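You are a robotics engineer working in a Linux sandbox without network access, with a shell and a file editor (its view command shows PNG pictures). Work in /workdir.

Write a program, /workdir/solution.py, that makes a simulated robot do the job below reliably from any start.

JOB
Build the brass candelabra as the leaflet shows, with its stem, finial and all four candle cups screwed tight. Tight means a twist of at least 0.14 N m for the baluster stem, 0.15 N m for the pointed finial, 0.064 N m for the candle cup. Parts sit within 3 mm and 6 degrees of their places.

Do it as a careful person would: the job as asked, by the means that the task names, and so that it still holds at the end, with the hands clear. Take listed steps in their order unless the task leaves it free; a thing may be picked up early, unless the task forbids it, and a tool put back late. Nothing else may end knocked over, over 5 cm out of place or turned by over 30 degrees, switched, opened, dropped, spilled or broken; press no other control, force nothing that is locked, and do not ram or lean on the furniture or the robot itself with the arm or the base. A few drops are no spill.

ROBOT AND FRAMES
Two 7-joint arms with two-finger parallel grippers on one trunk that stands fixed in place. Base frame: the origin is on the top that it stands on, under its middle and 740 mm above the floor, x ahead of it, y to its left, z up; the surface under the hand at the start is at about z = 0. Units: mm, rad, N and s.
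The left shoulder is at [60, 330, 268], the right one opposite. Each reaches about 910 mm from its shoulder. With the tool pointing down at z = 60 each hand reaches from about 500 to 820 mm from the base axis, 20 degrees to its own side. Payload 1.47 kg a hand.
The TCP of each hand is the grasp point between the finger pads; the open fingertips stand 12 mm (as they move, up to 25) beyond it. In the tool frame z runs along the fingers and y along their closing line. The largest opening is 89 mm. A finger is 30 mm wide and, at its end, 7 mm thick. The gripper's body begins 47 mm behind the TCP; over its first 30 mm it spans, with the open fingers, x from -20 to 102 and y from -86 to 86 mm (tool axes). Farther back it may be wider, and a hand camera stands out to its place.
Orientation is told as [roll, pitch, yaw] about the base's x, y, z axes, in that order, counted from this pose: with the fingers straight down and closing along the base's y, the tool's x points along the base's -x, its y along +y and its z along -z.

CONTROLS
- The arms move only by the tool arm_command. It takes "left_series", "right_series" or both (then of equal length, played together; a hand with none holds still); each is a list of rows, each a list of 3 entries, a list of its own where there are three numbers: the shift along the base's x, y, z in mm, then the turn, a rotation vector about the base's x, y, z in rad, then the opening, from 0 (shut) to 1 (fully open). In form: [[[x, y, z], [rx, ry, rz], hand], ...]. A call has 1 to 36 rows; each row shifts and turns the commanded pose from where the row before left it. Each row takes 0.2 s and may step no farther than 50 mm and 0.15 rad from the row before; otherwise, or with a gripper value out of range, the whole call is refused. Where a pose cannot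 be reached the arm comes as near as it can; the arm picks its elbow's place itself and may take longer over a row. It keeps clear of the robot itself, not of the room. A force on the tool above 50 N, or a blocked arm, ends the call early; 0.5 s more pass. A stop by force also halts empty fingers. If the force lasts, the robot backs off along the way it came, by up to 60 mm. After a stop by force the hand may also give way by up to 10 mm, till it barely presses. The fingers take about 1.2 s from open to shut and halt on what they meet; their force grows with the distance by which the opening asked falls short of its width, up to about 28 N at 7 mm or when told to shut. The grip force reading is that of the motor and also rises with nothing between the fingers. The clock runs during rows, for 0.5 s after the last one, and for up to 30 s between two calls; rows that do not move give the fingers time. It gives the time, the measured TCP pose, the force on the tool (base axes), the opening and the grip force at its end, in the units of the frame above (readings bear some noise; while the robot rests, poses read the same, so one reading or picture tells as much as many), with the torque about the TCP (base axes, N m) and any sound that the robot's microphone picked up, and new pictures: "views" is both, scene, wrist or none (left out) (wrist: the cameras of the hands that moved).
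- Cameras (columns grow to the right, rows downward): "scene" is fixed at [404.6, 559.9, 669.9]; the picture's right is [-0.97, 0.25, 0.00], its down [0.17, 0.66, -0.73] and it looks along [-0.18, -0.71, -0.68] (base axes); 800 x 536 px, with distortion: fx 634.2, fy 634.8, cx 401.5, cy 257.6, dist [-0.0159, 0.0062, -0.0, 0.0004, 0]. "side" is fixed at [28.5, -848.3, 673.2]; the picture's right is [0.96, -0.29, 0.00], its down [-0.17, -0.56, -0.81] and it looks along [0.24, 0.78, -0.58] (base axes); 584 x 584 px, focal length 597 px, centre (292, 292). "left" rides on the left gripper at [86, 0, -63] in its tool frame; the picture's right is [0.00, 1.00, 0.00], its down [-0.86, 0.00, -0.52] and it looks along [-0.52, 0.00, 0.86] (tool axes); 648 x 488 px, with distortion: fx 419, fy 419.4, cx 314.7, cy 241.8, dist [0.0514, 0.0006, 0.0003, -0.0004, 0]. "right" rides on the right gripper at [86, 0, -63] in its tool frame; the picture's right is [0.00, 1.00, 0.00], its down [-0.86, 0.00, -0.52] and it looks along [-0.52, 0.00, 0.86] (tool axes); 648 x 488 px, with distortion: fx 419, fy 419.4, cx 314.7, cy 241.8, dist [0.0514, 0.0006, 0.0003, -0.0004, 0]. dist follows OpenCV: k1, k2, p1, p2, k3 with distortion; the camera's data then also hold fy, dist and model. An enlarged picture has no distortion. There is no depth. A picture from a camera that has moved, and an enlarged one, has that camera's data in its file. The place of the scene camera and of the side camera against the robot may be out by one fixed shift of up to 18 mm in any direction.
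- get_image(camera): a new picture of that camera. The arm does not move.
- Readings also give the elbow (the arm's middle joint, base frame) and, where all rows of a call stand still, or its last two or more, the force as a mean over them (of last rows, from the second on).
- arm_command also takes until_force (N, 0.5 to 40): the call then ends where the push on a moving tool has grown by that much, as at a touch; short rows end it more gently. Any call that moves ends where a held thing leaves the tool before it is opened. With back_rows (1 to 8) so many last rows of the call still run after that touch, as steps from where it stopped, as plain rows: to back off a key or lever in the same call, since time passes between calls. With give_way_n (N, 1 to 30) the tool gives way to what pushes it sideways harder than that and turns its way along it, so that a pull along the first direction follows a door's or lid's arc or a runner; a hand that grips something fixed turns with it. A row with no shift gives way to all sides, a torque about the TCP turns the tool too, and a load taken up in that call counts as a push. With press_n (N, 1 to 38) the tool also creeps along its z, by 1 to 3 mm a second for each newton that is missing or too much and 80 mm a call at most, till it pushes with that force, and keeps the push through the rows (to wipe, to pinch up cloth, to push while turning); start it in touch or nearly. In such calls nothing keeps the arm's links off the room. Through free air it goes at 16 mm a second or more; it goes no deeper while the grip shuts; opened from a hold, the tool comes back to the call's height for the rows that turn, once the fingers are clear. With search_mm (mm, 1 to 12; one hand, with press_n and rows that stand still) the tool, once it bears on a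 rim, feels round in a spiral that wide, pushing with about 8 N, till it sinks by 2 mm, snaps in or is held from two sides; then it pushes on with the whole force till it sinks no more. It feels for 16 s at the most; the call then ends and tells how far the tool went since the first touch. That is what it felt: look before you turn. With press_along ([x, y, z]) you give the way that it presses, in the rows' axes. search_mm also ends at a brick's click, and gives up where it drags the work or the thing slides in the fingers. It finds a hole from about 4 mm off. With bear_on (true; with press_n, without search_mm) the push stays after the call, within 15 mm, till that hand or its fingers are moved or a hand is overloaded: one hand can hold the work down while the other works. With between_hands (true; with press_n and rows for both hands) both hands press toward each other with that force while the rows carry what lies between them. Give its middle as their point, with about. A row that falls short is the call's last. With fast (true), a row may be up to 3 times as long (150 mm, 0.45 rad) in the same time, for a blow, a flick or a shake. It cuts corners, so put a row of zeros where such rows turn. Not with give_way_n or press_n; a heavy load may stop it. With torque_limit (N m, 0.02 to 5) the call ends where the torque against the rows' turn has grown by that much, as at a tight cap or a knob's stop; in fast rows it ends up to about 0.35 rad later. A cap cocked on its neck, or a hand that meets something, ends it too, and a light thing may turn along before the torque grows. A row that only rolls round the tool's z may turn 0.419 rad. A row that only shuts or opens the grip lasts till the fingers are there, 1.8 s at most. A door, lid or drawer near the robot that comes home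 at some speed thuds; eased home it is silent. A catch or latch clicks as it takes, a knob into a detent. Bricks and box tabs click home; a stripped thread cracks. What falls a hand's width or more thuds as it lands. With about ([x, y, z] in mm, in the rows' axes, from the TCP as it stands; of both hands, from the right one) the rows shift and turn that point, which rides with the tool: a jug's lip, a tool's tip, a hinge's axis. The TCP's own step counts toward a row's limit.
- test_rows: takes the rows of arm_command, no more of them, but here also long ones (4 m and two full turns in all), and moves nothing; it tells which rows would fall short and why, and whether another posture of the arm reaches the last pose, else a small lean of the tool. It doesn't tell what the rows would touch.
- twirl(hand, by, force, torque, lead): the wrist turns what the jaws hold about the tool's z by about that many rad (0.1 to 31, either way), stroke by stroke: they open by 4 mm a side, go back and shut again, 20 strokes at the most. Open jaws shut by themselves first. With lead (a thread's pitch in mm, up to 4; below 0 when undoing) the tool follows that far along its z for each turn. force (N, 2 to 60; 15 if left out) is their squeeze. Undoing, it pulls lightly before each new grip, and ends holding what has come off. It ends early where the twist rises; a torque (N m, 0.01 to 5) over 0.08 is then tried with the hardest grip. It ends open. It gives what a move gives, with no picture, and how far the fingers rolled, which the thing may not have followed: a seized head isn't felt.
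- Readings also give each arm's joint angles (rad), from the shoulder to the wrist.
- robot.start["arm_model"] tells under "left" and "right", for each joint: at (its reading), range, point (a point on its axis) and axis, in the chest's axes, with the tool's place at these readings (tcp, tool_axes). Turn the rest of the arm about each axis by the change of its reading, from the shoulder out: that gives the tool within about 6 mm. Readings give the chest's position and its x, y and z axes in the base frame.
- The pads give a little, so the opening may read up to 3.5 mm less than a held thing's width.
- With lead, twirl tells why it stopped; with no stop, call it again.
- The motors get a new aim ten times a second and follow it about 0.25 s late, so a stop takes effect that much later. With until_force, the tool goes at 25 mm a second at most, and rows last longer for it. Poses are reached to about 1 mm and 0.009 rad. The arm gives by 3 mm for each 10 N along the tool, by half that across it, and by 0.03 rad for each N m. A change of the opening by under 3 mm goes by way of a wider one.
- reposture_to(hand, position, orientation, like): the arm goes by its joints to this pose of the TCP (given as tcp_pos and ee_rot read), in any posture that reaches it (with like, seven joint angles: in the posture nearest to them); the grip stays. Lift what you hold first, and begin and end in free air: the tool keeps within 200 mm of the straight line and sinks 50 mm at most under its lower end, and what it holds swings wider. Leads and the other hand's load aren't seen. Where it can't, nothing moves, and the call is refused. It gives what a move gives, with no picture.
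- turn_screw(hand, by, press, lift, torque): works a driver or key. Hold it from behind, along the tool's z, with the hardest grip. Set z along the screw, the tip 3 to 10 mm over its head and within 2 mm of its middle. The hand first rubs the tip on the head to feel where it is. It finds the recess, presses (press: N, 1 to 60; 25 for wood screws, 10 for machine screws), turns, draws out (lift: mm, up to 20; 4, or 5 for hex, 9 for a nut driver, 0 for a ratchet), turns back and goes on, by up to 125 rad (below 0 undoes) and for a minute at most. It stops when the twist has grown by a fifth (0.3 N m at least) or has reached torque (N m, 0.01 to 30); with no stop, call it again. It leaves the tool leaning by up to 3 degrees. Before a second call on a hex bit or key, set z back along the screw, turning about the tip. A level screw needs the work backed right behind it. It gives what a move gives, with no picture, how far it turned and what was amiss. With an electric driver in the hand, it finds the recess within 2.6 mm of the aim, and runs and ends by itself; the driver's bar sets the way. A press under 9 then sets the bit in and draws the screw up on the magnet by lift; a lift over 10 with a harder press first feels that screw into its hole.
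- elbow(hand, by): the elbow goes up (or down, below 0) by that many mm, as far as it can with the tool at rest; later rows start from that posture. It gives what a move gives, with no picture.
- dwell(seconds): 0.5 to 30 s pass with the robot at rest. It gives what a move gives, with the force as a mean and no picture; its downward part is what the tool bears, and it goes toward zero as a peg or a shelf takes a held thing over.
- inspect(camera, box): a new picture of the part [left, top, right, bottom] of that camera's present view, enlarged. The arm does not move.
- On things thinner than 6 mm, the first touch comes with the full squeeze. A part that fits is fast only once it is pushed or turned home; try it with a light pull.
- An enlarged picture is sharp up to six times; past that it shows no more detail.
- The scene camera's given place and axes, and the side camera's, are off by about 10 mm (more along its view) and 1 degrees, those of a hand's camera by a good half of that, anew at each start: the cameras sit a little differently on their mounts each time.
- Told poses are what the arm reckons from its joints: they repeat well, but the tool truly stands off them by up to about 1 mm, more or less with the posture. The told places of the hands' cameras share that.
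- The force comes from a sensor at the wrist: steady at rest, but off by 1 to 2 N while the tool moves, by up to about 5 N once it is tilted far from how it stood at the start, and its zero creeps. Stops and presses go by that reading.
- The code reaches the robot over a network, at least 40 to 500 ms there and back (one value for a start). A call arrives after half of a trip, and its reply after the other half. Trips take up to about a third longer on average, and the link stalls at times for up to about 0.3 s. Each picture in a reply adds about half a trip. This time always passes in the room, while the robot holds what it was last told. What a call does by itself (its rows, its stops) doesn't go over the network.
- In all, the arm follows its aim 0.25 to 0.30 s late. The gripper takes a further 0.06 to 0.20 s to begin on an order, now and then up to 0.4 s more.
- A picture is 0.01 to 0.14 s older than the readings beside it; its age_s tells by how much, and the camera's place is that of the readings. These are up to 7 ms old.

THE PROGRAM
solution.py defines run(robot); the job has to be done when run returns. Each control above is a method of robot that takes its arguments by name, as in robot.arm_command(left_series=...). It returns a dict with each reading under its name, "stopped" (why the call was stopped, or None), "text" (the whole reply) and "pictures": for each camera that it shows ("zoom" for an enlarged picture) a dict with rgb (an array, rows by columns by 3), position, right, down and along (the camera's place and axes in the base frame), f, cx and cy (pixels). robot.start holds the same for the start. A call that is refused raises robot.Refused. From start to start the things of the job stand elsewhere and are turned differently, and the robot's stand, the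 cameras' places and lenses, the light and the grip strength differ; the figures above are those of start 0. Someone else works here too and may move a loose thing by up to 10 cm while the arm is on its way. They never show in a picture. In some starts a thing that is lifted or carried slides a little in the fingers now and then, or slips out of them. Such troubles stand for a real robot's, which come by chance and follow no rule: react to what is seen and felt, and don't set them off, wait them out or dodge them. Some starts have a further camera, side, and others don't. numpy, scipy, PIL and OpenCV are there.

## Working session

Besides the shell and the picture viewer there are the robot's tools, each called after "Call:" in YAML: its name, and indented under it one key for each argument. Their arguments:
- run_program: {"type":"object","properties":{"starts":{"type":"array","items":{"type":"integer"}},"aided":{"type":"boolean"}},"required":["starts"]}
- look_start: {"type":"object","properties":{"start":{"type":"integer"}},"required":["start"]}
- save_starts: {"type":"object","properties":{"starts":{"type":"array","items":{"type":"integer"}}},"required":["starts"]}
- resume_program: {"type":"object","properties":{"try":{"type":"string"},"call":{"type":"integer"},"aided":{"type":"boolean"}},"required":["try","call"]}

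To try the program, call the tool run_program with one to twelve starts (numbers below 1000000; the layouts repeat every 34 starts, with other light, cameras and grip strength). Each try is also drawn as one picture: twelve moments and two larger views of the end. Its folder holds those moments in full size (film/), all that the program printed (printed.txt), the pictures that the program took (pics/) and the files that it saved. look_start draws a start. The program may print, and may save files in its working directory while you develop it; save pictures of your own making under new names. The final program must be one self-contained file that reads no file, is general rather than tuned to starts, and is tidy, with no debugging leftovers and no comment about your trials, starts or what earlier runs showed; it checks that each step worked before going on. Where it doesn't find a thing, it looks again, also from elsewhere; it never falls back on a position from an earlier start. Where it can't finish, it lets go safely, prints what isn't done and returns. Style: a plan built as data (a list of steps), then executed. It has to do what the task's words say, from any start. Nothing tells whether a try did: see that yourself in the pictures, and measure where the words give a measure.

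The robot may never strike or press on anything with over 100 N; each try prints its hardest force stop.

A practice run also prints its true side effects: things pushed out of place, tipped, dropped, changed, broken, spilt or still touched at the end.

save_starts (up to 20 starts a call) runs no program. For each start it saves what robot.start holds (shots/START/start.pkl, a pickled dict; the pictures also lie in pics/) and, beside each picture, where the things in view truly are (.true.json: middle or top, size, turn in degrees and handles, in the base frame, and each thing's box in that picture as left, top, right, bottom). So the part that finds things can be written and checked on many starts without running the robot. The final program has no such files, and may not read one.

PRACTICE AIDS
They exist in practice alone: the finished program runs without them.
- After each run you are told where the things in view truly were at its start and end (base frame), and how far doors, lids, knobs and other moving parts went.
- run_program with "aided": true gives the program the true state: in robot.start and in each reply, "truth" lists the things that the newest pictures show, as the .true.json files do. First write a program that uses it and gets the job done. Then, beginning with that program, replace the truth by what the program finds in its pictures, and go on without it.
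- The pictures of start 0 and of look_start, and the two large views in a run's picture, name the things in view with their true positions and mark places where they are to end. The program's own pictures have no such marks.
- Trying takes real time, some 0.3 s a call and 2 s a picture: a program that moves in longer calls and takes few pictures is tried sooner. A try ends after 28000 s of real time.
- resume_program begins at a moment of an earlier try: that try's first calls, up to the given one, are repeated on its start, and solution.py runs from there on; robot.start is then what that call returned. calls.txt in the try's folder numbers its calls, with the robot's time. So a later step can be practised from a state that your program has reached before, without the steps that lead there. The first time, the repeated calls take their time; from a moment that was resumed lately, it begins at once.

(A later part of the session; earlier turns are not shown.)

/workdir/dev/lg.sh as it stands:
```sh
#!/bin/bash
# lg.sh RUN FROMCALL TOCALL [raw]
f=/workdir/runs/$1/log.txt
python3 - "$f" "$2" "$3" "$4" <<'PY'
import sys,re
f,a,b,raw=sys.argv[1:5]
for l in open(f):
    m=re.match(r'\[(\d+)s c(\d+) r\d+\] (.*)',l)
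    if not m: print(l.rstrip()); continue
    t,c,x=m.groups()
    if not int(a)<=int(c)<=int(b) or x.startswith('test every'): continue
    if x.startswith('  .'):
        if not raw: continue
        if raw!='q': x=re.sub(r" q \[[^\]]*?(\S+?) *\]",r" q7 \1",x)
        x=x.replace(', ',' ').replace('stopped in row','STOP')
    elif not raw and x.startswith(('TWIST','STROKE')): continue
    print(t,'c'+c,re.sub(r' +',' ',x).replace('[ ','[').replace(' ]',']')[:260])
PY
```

```bash
cd /workdir; cat src/a_head.py; cat src/h_hand.py; sed -n 140,300p src/i_plan.py
```

```text
"""Builds the brass candelabra: finds its parts with the hand cameras, then follows the leaflet."""
import contextlib
import copy
import heapq
import itertools
from collections.abc import Callable
from dataclasses import dataclass

import cv2
import numpy as np
from scipy import ndimage
from scipy.interpolate import CubicSpline
from scipy.optimize import least_squares
from scipy.spatial import cKDTree
from scipy.spatial.transform import Rotation

cv2.setNumThreads(1)

# ---------------------------------------------------------------- poses (mm, rad; 4 x 4 matrices)

X, Y, Z = np.eye(3)
TOOL_DOWN = np.diag([-1.0, 1.0, -1.0])


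def pose(position=(0, 0, 0), rotation=np.eye(3)):
    result = np.eye(4)
    result[:3, :3], result[:3, 3] = rotation, position
    return result


def turn(vector):
    return Rotation.from_rotvec(vector).as_matrix()


def rotation_vector(matrix):
    return Rotation.from_matrix(matrix).as_rotvec()


def inverse(frame):
    return pose(-frame[:3, :3].T @ frame[:3, 3], frame[:3, :3].T)


def apply(frame, points):
    return points @ frame[:3, :3].T + frame[:3, 3]


def shifted(frame, shift):
    return pose(frame[:3, 3] + shift, frame[:3, :3])


def turned(frame, vector, about):
    rotation = turn(vector)
    return pose(about + rotation @ (frame[:3, 3] - about), rotation @ frame[:3, :3])


def tool_down(position, yaw):
    """The tool pointing down, its camera looking towards the bearing `yaw`."""
    return pose(position, turn(yaw * Z) @ TOOL_DOWN)


def unit(vectors):
    return vectors / (np.linalg.norm(vectors, axis=-1, keepdims=True) + 1e-12)


def length(vector):
    return float(np.linalg.norm(vector))


def apart(places, place):
    """Distances on the table, heights left aside."""
    return np.linalg.norm(np.asarray(places)[..., :2] - np.asarray(place)[..., :2], axis=-1)


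def bearing(vector):
    return float(np.arctan2(vector[1], vector[0]))


def angle(first, second):
    return float(np.arccos(np.clip(unit(first) @ unit(second), -1, 1)))


def nearest_rotation(matrix):
    u, _, vt = np.linalg.svd(matrix)
    return u @ vt


def grid(*axes):
    return np.stack(np.meshgrid(*axes, indexing="ij"), -1).astype(np.float32)



# ---------------------------------------------------------------- one arm with its gripper and camera

FULL_GAP = 89.0
HEAVY, HEAVY_REACH = "foot", 740  # the part that is near the arm's payload, and how far from the shoulder it is carried


class Setback(Exception):
    """A step did not work out, and may be tried again."""


class Lost(Setback):
    """Things are not where they were taken to be, and have to be looked for anew."""


MISREADINGS = (ValueError, LookupError, ArithmeticError, cv2.error)  # raised by the geometry where pictures show too little


def fingertip(gap):
    """How far the fingertips stand beyond the TCP."""
    return np.interp(gap, (0, 30, 48, 56, 70, 89), (25, 24.5, 22.5, 21.5, 18, 12))


def gripper_boxes(gap):
    """Boxes (lowest and highest corners) that hold the gripper, in the tool's frame folded onto y > 0; the fingers come first."""
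    pad, tip = gap / 2, fingertip(gap)
    return np.float32([[(-15, pad, tip - 8), (15, pad + 8, tip)], [(-16, pad, tip - 44), (16, pad + 14, tip - 8)],
                       [(-15, pad, -35), (15, pad + 26, tip - 44)], [(-15, 8, -75), (15, 55 + 0.35 * gap, -35)],
                       [(-22, -1, -80), (22, 54, -45)], [(-38, -1, -165), (38, 54, -80)], [(-42, -1, -260), (42, 42, -165)],
                       [(72, -1, -104), (112, 17, -60)], [(36, -1, -130), (80, 16, -88)], [(-58, -1, -125), (-33, 16, -79)]])


def gripper_points(gap, spacing, boxes=slice(None)):
    """Points all through some of the gripper's boxes."""
    points = np.concatenate([grid(*(np.linspace(a, b, int((b - a) / spacing) + 2) for a, b in zip(low, high))).reshape(-1, 3)
                             for low, high in gripper_boxes(gap)[boxes]])
    return np.concatenate([points, points * [1, -1, 1]])


def lowest_points(tool, gap):
    """The heights of the lowest point of the fingers, as they shut from this gap, and of the rest of the gripper."""
    boxes = gripper_boxes(gap)[:8]
    boxes[0, 1, 2] = fingertip(max(gap - 14, 0))
    heights = tool[2, 3] + (boxes * [tool[2, 0], -abs(tool[2, 1]), tool[2, 2]]).min(1).sum(1)
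    return heights[:2].min(), heights[2:].min()


def between(start, end, count):
    """Poses evenly spaced from one pose (left out) to another."""
    shares = np.arange(1, count + 1)[:, None] / count
    frames = np.tile(np.eye(4), (count, 1, 1))
    frames[:, :3, 3] = start[:3, 3] + shares * (end - start)[:3, 3]
    frames[:, :3, :3] = turn(shares * rotation_vector(end[:3, :3] @ start[:3, :3].T)) @ start[:3, :3]
    return frames


def rows_through(frames, step):
    rows = []
    for start, end in itertools.pairwise(frames):
        shift, twist = (end - start)[:3, 3], rotation_vector(end[:3, :3] @ start[:3, :3].T)
        count = int(max(length(shift) / step, length(twist) / 0.14)) + 1
        rows += [(shift / count, twist / count)] * count
    return rows


class Hand:
    STILL = (np.zeros(3), np.zeros(3))

    def __init__(self, robot, side):
        self.robot, self.side, self.outward = robot, side, 1 if side == "left" else -1
        self.chain, self.lens = Chain(robot.start, side), Lens()
        self.opening, self.parked, self.presents = 1.0, False, False
        self.held, self.hold, self.pinch = None, None, None  # the part in the fingers, its pose in the tool's frame, and where it is held
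        self.way_out = []  # the places by which the hand came down
        self.read(robot.start)

    def read(self, reply):
        position, angles, self.force, self.torque, self.gap, self.joints = (
            np.array(reply[f"{self.side}_{name}"], float)
            for name in ("tcp_pos", "ee_rot", "force", "wrist_torque", "finger_gap", "joint angles"))
        self.tool = pose(position, Rotation.from_euler("xyz", angles).as_matrix() @ TOOL_DOWN)
        self.stopped = reply.get("stopped")
        if self.held:
            self.held.frame = self.tool @ self.hold
        trace(self, reply)  # DEV

    def series(self, rows):
        return {f"{self.side}_series": [[shift.tolist(), twist.tolist(), self.opening] for shift, twist in rows]}

    def command(self, rows, **options):
        """Plays the rows (shift, turn); tells whether they ran to their end."""
        self.parked = False
        for first in range(0, len(rows), 36):
            self.read(self.robot.arm_command(**self.series(rows[first:first + 36]), **options))
            self.check_hold()
            if self.stopped:
                return False
        return True

    def check_hold(self):
        stopped = self.stopped
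        if self.held and stopped and "changed by" not in stopped and "torque" not in stopped:
            self.read(self.robot.dwell(seconds=1.2))
            self.stopped = stopped
        if self.held and self.gap < 2.5:
            kind, self.held, self.presents = self.held.kind, None, False
            raise Lost(f"the {kind} has slipped out of the fingers")

    def move(self, *frames, step=45.0, guard=None, settle=0):
        """Goes through the poses in straight lines; with a guard (N), a touch ends the move. Tells whether it arrived."""
        options = {"until_force": guard} if guard else {}
        step = min(step, 25) if self.held and self.held.kind == HEAVY else step
        ran = self.command(rows_through([self.tool, *frames], step) + [self.STILL] * settle, **options)
        if ran and not self.is_at(frames[-1]):
            ran = self.command(rows_through([self.tool, frames[-1]], 5) + [self.STILL], until_force=guard or 6)
        return ran and self.is_at(frames[-1])

    def go(self, *frames, **options):
        if not self.move(*frames, **options):
            raise Setback(f"the {self.side} hand did not get there ({self.stopped or 'out of reach'})")

    def is_at(self, frame):
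        return length((frame - self.tool)[:3, 3]) < 4 and length(rotation_vector(frame[:3, :3] @ self.tool[:3, :3].T)) < 0.04

    def can_move(self, *frames):
        rows = rows_through([self.tool, *frames], 45)
        if len(rows) > 36:
            rows = [((end - start)[:3, 3], rotation_vector(end[:3, :3] @ start[:3, :3].T))
                    for start, end in itertools.pairwise([self.tool, *frames])]
        text = self.robot.test_rows(**self.series(rows))["text"]
        note("test", text[:200])  # DEV
        return "fall short" not in text

    def swing(self, frame, joints):
        """Goes to a pose by the joints; tells whether it arrived."""
        self.parked = False
        angles = Rotation.from_matrix(frame[:3, :3] @ TOOL_DOWN).as_euler("xyz")
        try:
            self.read(self.robot.reposture_to(hand=self.side, position=frame[:3, 3].tolist(), orientation=angles.tolist(),
                                              like=joints.tolist()))
        except self.robot.Refused as refusal:
            note("refused", refusal)  # DEV
            return False
        self.check_hold()
        return self.is_at(frame)

    def set_gap(self, gap):
        self.opening = float(np.clip(gap / FULL_GAP, 0, 1))
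        self.command([self.STILL])

    def let_go(self, gap):
        self.held, self.presents = None, False
        self.set_gap(gap)

    def roll(self, by, step=0.41, axis=None, lift=None, **options):
        """Rolls the tool about its z or another axis, rising by `lift` first."""
        axis, count = self.tool[:3, 2] if axis is None else axis, int(abs(by) / step) + 1
        rise = [] if lift is None else [(lift * Z, np.zeros(3))]
        return self.command(rise + [(np.zeros(3), axis * by / count)] * count + [self.STILL], **options)

    def roll_room(self, way):
        return float(self.chain.roll_room(self.joints, way))

    def view(self, point=None, radius=None):
        """A picture of the hand's camera, enlarged round a point if one is given."""
        if point is None:
            return View(self.robot.get_image(camera=self.side)["pictures"][self.side], self.lens, self.tool[:3, 3])
        whole = self.robot.start["pictures"][self.side]
        local, size = apply(inverse(self.tool @ CAMERA_ON_TOOL @ self.lens.mount), point), np.array(whole["rgb"].shape[1::-1])
        middle = local[:2] / max(local[2], 1) * whole["f"] + (whole["cx"], whole["cy"])
        half = size / 2 * np.clip(2 * radius * whole["f"] / max(local[2], 1) / size[1], 1 / 6, 1)
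        middle = np.clip(middle, half, size - half)
        box = np.round([*(middle - half), *(middle + half)]).astype(int).tolist()
        return View(self.robot.inspect(camera=self.side, box=box)["pictures"]["zoom"], self.lens, self.tool[:3, 3])

    def surface(self, spacing, boxes=slice(None)):
        return apply(self.tool, gripper_points(float(self.gap), spacing, boxes))
    gate: np.ndarray
    hover: np.ndarray
    end: np.ndarray
    joints: np.ndarray  # at the gate
    cost: float
    goal: np.ndarray = None  # the part's pose at the end


@dataclass
class Transfer:
    part: Part
    grasp: Grasp
    fetch: Route
    bring: Route
    cost: float


def guarded_axes(hand):
    """Upright axes that the robot keeps an arm away from (place, lowest and highest point): its posts and its other shoulder.

    With each, the room needed by the balls of the forearm and the wrist, by the gripper and by the camera.
    """
    posts = [(place, 0, 268, [108] * 6 + [135, 0, 0]) if place[1] else (place, 0, 330, [90] * 7 + [0, 0]) for place in POSTS]
    return posts + [((135, -330 * hand.outward), 268, 560, [105] * 7 + [116, 90])]


class Planner:
    """Rates tool poses and routes among the ground and some solids (sets of points)."""

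    def __init__(self, ground, solids, dead_ends, misses, reach):
        self.dead_ends, self.misses, self.reach = dead_ends, misses, reach
        ring = np.c_[np.cos(STEPS_ROUND), np.sin(STEPS_ROUND)]
        self.posts = cKDTree(np.concatenate([np.insert(place + radius * ring, 2, z, 1) for place, radius in POSTS.items()
                                             for z in range(10, 330, 12)]))
        self.hard = cKDTree(np.concatenate(solids + [[-1e3 * X]]))
        self.soft = cKDTree(ground.points)
        self.room = cKDTree(np.concatenate(solids + [ground.points]))

    def crowding(self, frame, gap, load=None, needed=(1.0, 5.0)):
        """The cost of having the gripper (with the points of a load) at a pose; infinite where it would hit a part or the table."""
        fingers, body = lowest_points(frame, gap)
        if fingers < 0.6 or body < 12:
            return np.inf
        cost = 0.0
        for tree, hit in ((self.hard, np.inf), (self.posts, np.inf), (self.soft, 2.5)):
            near = tree.data[tree.query_ball_point(apply(frame, np.array([15, 0, -100])), 175)]
            if len(near):
                margins = box_distances(frame, gap, near) - np.array(needed)[:, None]
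                worst = margins.min()
                cost += 2 * max(0, 1 - max(worst, 0) / 8) ** 2 + (hit * (0.5 + np.sum(margins < -1) / 8) if worst < 0 else 0)
            if load is not None and tree is not self.posts and tree.query(apply(frame, load), distance_upper_bound=5)[0].min() < 5:
                cost += 2.5 * hit
        return cost

    def misgivings(self, tool):
        """The cost of a grasp for being like those that have failed."""
        return sum(1 + 2.5 * (abs(tool[:3, 1] @ miss[:3, 1]) > 0.9) for miss in self.misses if length((tool - miss)[:3, 3]) < 20)

    def posture_costs(self, hand, joints):
        """The cost of each posture: its strain, and how near the links come to the table, the things on it and the robot."""
        links = hand.chain.links(joints)
        room = np.minimum(self.room.query(links[:, :-2], distance_upper_bound=100)[0], links[:, :-2, 2]).min(1)
        cost = hand.chain.strain(joints) + only(room > 58) + np.maximum(0, 85 - room) / 10
        spare = (WALLS - np.abs(links[..., :2])).min((1, 2))
        cost += only(spare > 0) + np.maximum(0, 60 - spare) / 20
        for place, low, high, needed in guarded_axes(hand):
            heights = links[:, 3:, 2]
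            spare = (np.hypot(apart(links[:, 3:], place), heights - np.clip(heights, low, high)) - needed).min(1)
            cost += only(spare > 0) + np.maximum(0, 18 - spare) / 6
        return cost + only((cost < 50) & (apart(links[:, -2], hand.chain.shoulder) < self.reach))

    def postures(self, hand, frames):
        """The best posture for each tool pose, and its cost."""
        frames = np.array(frames)
        joints, reached = hand.chain.solve_anew(frames)
        costs = np.full(reached.shape, np.inf)
        if reached.any():
            costs[reached] = self.posture_costs(hand, joints[reached])
        best, costs = joints[np.arange(len(frames)), costs.argmin(1)], costs.min(1)
        for side, end in self.dead_ends:
            near = (np.linalg.norm((frames - end)[:, :3, 3], axis=1) < 40) & (side == hand.side)
            costs += near * 1.0 + only(~near | ((frames * end)[:, :3, :3].sum((1, 2)) < 1 + 2 * np.cos(0.32)))
        return best, costs

    def follow(self, hand, start, end, joints, gap, load=None):
        """The posture after a straight move and the move's worst cost."""
        frames = between(start, end, int(max(length((end - start)[:3, 3]) / 30, angle(start[:3, 0], end[:3, 0]) / 0.3)) + 1)
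        postures = []
        for frame in frames:
            solved, reached = hand.chain.solve(frame[None], joints[None], steps=8)
            if not reached[0] or np.abs(solved[0] - joints).max() > 0.8:
                return joints, np.inf
            joints = solved[0]
            postures.append(joints)
        return joints, self.posture_costs(hand, np.array(postures)).max() + max(self.crowding(frame, gap, load) for frame in frames)

    def route(self, hand, end, joints, gap, backs, load=None):
        """The first clear way out from a tool pose, backing off by one of the given shifts and then rising; or None."""
        for back in backs:
            hover = shifted(end, back)
            at_hover, cost = self.follow(hand, end, hover, joints, gap)
            if np.isinf(cost) or np.isinf(self.crowding(hover, gap, load)):
                continue
            rise, inward = max(SAFE_HEIGHT - hover[2, 3], 1), unit((hand.chain.shoulder - hover[:3, 3]) * [1, 1, 0])
            for shift in (rise * Z, rise * Z - 0.5 * rise * end[:3, 2] * [1, 1, 0], rise * Z + 0.5 * rise * inward, rise * Z - 0.5 * rise * inward):
                at_gate, more = self.follow(hand, hover, shifted(hover, shift), at_hover, gap, load)
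                if more < cost + 4:
                    return Route(hand, shifted(hover, shift), hover, end, at_gate, max(cost, more))
        return None

    def bring(self, hand, part, grasp, goal):
        """The cheapest route that brings a part, held with this grasp, down onto the goal; or None."""
        ends, load = np.array(goal.frames) @ grasp.tool, apply(inverse(grasp.tool), part.shape.skin[:150])
        (joints, strains), extras = self.postures(hand, ends), goal.tool_costs(grasp)
        extras = extras + 2 * goal.screwed * ramp(3.5 - hand.chain.roll_room(joints, 1), 0, 2.3)
        best, tries = None, 0
        for i in np.argsort(strains + extras):
            if np.isinf(strains[i] + extras[i]) or tries > 5 or (best and strains[i] + extras[i] > best.cost - 0.5):
                break
            crowding = self.crowding(ends[i], grasp.gap)
            if np.isfinite(crowding):
                tries += 1
                route = self.route(hand, ends[i], joints[i], grasp.gap, [(goal.depth + up) * Z for up in (55, 85, 30)], load)
                if route:
                    route.cost, route.goal = max(route.cost, strains[i] + crowding) + extras[i], goal.frames[i]
                    best = route if not best or route.cost < best.cost else best
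        return best

    def transfer(self, hands, part, goal, onward=None):
        """The cheapest way to take a part to a goal, or None; onward is the planner for the way from the pick on."""
        picks = []
        for grasp in grasps_of(part):
            tool, at_goal = part.frame @ grasp.tool, goal.tool_costs(grasp).min()
            picks.append((grasp.cost + lean_cost(tool) + self.misgivings(tool) + at_goal, at_goal, grasp))
        picks = sorted((pick for pick in picks if np.isfinite(pick[0])), key=lambda pick: pick[0])
        queue, best, order, tried = [], None, itertools.count(), []
        while hands := [hand for hand in hands if tried.count(hand) < 30]:
            queue = sorted(entry for entry in queue if entry[4] in hands)
            while picks and (not queue or picks[0][0] < queue[0][0]):
                batch, picks = picks[:48], picks[48:]
                batch = [(cost + self.crowding(part.frame @ grasp.tool, grasp.gap), at_goal, grasp) for cost, at_goal, grasp in batch]
                batch = [pick for pick in batch if np.isfinite(pick[0])]
                for hand in hands if batch else ():
                    postures = self.postures(hand, [part.frame @ grasp.tool for _, _, grasp in batch])
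                    for (cost, at_goal, grasp), joints, strain in zip(batch, *postures):
                        if np.isfinite(strain):
                            heapq.heappush(queue, (cost + strain, next(order), strain, at_goal, hand, grasp, joints))
            if not queue or (best and queue[0][0] > best.cost - 1):
                break
            cost, _, strain, at_goal, hand, grasp, joints = heapq.heappop(queue)
            tried.append(hand)
            end, load = part.frame @ grasp.tool, apply(inverse(grasp.tool), part.shape.skin[:150])
            fetch = self.route(hand, end, joints, grasp.gap, [-back * end[:3, 2] for back in (130, 190, 80)], load)
            bring = fetch and (onward or self).bring(hand, part, grasp, goal)
            if bring:
                cost += 0.5 * max(0, fetch.cost - strain) + bring.cost - at_goal
                best = Transfer(part, grasp, fetch, bring, cost) if not best or cost < best.cost else best
            if fetch and part.kind != "arm" and not (bring and part.kind == "hub"):
                queue = [entry for entry in queue if entry[4] is not hand or entry[5].pinch is not grasp.pinch
                         or np.abs(entry[5].tool[2, :3] - grasp.tool[2, :3]).max() > 0.01]
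        return best
```

```bash
cd /workdir; ls runs/022_start293 runs/022_start293/film | head -50; dev/lg.sh 022_start293 1490 1530 r | cut -c1-220
```

```text
runs/022_start293:
calls.txt
film
film.png
fits
log.txt
pics
printed.txt
solution.py
stock0.pkl
stock1.pkl
stock2.pkl
stock3.pkl
stock4.pkl
stock5.pkl

runs/022_start293/film:
00_0s.png
01_50s.png
02_152s.png
03_244s.png
04_379s.png
05_749s.png
06_935s.png
07_1262s.png
08_1563s.png
09_1856s.png
10_2539s.png
11_2747s.png
2566 c1490  . l [643.7 308.4 330.3] [0.27 -0.25 -1.85] F [-0.1 -0.1 -0.2] T [0.02 -0.01 0.03] g 82.0 q7 1.15 stops so far: 5 the hardest at 72 N
2568 c1492  . l [643.0 308.0 156.1] [0.27 -0.26 -1.85] F [-0.4 0.1 -0.6] T [-0.02 -0.07 0.04] g 41.2 q7 0.96 left joints allow a turn about the tool's z of: [4.887 -2.269] stops so far: 5 the hardest at 72 N
2569 c1494  . l [643.6 308.8 156.0] [0.27 0.26 2.95] F [0.1 0.6 -0.5] T [-0.08 0.01 0.0] g 41.2 q7 -0.53 left joints allow a turn about the tool's z of: [3.316 -3.665] stops so far: 5 the hardest at 72 N
2571 c1496  . l [643.7 308.8 156.4] [0.28 -0.26 -1.85] F [0.0 0.5 -0.7] T [-0.08 -0.01 0.01] g 41.2 q7 0.95 left joints allow a turn about the tool's z of: [4.887 -2.269] stops so far: 5 the hardest at 72 N
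2571 c1497 FIT 115 cup at [669. 243.52 12.49] moved [-0.27 -1.02 -0.18] [0.46 -0.23 0.29] support 0.48
2576 c1498  . l [661.0 277.4 68.1] [0.27 -0.24 -1.84] F [-0.2 0.5 -0.6] T [-0.08 -0.03 0.03] g 41.2 q7 0.95 left joints allow a turn about the tool's z of: [4.887 -2.269] stops so far: 5 the hardest at 72 N
2578 c1499  . l [668.4 267.4 34.9] [0.27 -0.24 -1.84] F [0.0 0.0 -0.5] T [0.0 -0.01 0.02] g 41.2 q7 0.93 left joints allow a turn about the tool's z of: [4.887 -2.443] stops so far: 5 the hardest at 72 N
2579 c1500  . l [668.1 267.8 35.1] [0.27 -0.24 -1.84] F [0.0 0.4 -0.4] T [-0.05 0.0 0.02] g 41.2 q7 0.93 left joints allow a turn about the tool's z of: [4.887 -2.443] stops so far: 5 the hardest at 72 N
2581 c1501  . l [667.8 268.7 34.9] [0.27 -0.24 -1.84] F [0.1 0.4 -0.4] T [-0.03 0.0 0.02] g 27.2 q7 0.93 left joints allow a turn about the tool's z of: [4.887 -2.443] stops so far: 5 the hardest at 72 N
2582 c1502  . l [667.1 268.0 54.8] [0.27 -0.24 -1.84] F [0.1 0.4 -1.4] T [-0.05 0.01 0.01] g 27.2 q7 0.95 left joints allow a turn about the tool's z of: [4.887 -2.269] stops so far: 5 the hardest at 72 N
2582 c1502 BRING l[487. 382. 36.] lean 21 c9.8
2585 c1503  . l [643.4 309.2 329.5] [0.27 -0.24 -1.85] F [0.3 0.2 -1.4] T [-0.04 0.02 0.0] g 27.2 q7 1.15 left joints allow a turn about the tool's z of: [4.189 -1.92] stops so far: 5 the hardest at 72 N
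2588 c1504  . l [486.6 381.4 330.2] [0.27 -0.25 2.34] F [-0.5 -0.2 -0.5] T [0.05 -0.08 0.01] g 27.2 q7 -0.86 stops so far: 5 the hardest at 72 N
2590 c1506  . l [486.1 382.7 90.8] [0.27 -0.24 2.34] F [-0.5 -0.3 -0.4] T [0.06 -0.08 0.01] g 27.2 q7 -0.87 left joints allow a turn about the tool's z of: [2.269 -4.712] stops so far: 5 the hardest at 72 N
2590 c1507 HOLD 116 cup at [463.99 394.08 67.32] moved [0.29 0.04 0.49] [0.02 0.86 0.12] support 0.4
2591 c1508  . l [487.4 381.4 61.1] [0.27 -0.24 2.34] F [-0.4 -0.4 -0.6] T [0.09 -0.07 0.01] g 27.2 q7 -0.86 left joints allow a turn about the tool's z of: [2.269 -4.712] stops so far: 5 the hardest at 72 N
2593 c1509  . l [486.2 382.4 42.4] [0.27 -0.24 2.35] F [-0.5 -0.2 -0.4] T [0.04 -0.08 0.03] g 27.2 q7 -0.86 left joints allow a turn about the tool's z of: [2.793 -4.538] stops so far: 5 the hardest at 72 N
2595 c1510  . l [486.5 381.3 34.4] [0.27 -0.24 2.35] F [-0.8 -0.6 0.5] T [0.08 -0.08 0.01] g 27.2 q7 -0.86 left joints allow a turn about the tool's z of: [2.793 -4.538] stops so far: 5 the hardest at 72 N STOP 8 (left h
2596 c1511  . l [486.5 381.3 34.3] [0.27 -0.24 2.35] F [-0.4 -0.3 0.5] T [0.06 -0.08 0.02] g 39.2 q7 -0.86 left joints allow a turn about the tool's z of: [2.793 -4.538] stops so far: 5 the hardest at 72 N
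2599 c1512  . l [486.2 381.9 331.5] [0.26 -0.24 2.35] F [-0.7 -0.4 -0.1] T [0.07 -0.08 0.02] g 39.2 q7 -0.87 left joints allow a turn about the tool's z of: [2.094 -4.014] stops so far: 5 the hardest at 72 N
2599 c1512 PICK cup [480. 380. 13.] tilt 87 pinch 2 cost 6.6 fetch l[491. 370. 32.] lean 30 c0.2 bring l[489. 424. 36.] lean 57 c3.2
2601 c1513  . l [539.9 327.1 329.6] [0. -0.52 2.42] F [0.0 -0.8 1.4] T [0.04 -0.08 -0.02] g 39.2 q7 -0.6 stops so far: 5 the hardest at 72 N
2603 c1515  . l [539.6 327.8 145.1] [0. -0.53 2.42] F [-0.1 -0.2 1.2] T [-0.02 -0.08 0.02] g 41.2 q7 -0.48 left joints allow a turn about the tool's z of: [2.793 -4.538] stops so far: 5 the hardest at 72 N
2604 c1517  . l [539.2 328.0 145.6] [-0.53 -0.01 -2.3] F [0.2 -0.3 1.1] T [-0.01 -0.02 0.02] g 41.2 q7 1. left joints allow a turn about the tool's z of: [4.189 -2.967] stops so far: 5 the hardest at 72 N
2606 c1519  . l [539.4 328.4 145.4] [0. -0.52 2.42] F [-0.1 -0.5 1.3] T [0.03 -0.06 0.0] g 41.2 q7 -0.48 left joints allow a turn about the tool's z of: [2.793 -4.538] stops so far: 5 the hardest at 72 N
2606 c1520 FIT 117 cup at [465.88 394.61 12.45] moved [1.41 1.36 -0.02] [0.05 -0.12 -0.32] support 0.5
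2611 c1521  . l [505.1 359.2 62.9] [0. -0.52 2.42] F [-0.3 -0.1 1.0] T [-0.01 -0.09 0.01] g 41.2 q7 -0.46 left joints allow a turn about the tool's z of: [2.793 -4.363] stops so far: 5 the hardest at 72 N
2614 c1522  . l [492.1 371.6 31.7] [-0.01 -0.53 2.42] F [0.0 -0.3 1.1] T [0.02 -0.06 0.01] g 41.2 q7 -0.44 left joints allow a turn about the tool's z of: [2.793 -4.363] stops so far: 5 the hardest at 72 N
2615 c1523  . l [492.5 371.4 33.2] [0. -0.52 2.41] F [0.2 -0.3 1.2] T [-0.01 -0.04 0.02] g 41.2 q7 -0.45 left joints allow a turn about the tool's z of: [2.793 -4.363] stops so far: 5 the hardest at 72 N
2616 c1524  . l [492.4 371.5 33.0] [0. -0.52 2.41] F [-0.2 -0.2 1.1] T [0.01 -0.09 -0.01] g 27.7 q7 -0.45 left joints allow a turn about the tool's z of: [2.793 -4.363] stops so far: 5 the hardest at 72 N
2618 c1525  . l [491.8 371.3 52.7] [0. -0.52 2.41] F [-0.1 -0.2 0.3] T [-0.02 -0.06 0.02] g 27.7 q7 -0.46 left joints allow a turn about the tool's z of: [2.793 -4.538] stops so far: 5 the hardest at 72 N
2618 c1525 BRING l[496. 471. 36.] lean 57 c3.3
2620 c1526  . l [538.9 327.3 330.1] [0. -0.52 2.41] F [-0.2 -0.1 0.0] T [-0.02 -0.07 0.01] g 27.7 q7 -0.61 left joints allow a turn about the tool's z of: [2.618 -3.84] stops so far: 5 the hardest at 72 N
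2625 c1527  . l [496.8 470.6 330.0] [0. 1. -0.53] F [-0.2 0.2 1.0] T [-0.12 -0.21 0.04] g 27.7 q7 2.41 stops so far: 5 the hardest at 72 N
2627 c1529  . l [495.9 470.5 90.9] [-0. 1. -0.53] F [0.1 0.2 1.3] T [-0.13 -0.22 0.06] g 27.7 q7 2.7 left joints allow a turn about the tool's z of: [6.109 -1.396] stops so far: 5 the hardest at 72 N
2627 c1530 HOLD 118 cup at [479.05 480.15 54.88] moved [0.23 -0.07 0.3] [-0.01 0.17 -0.03] support 0.37
```

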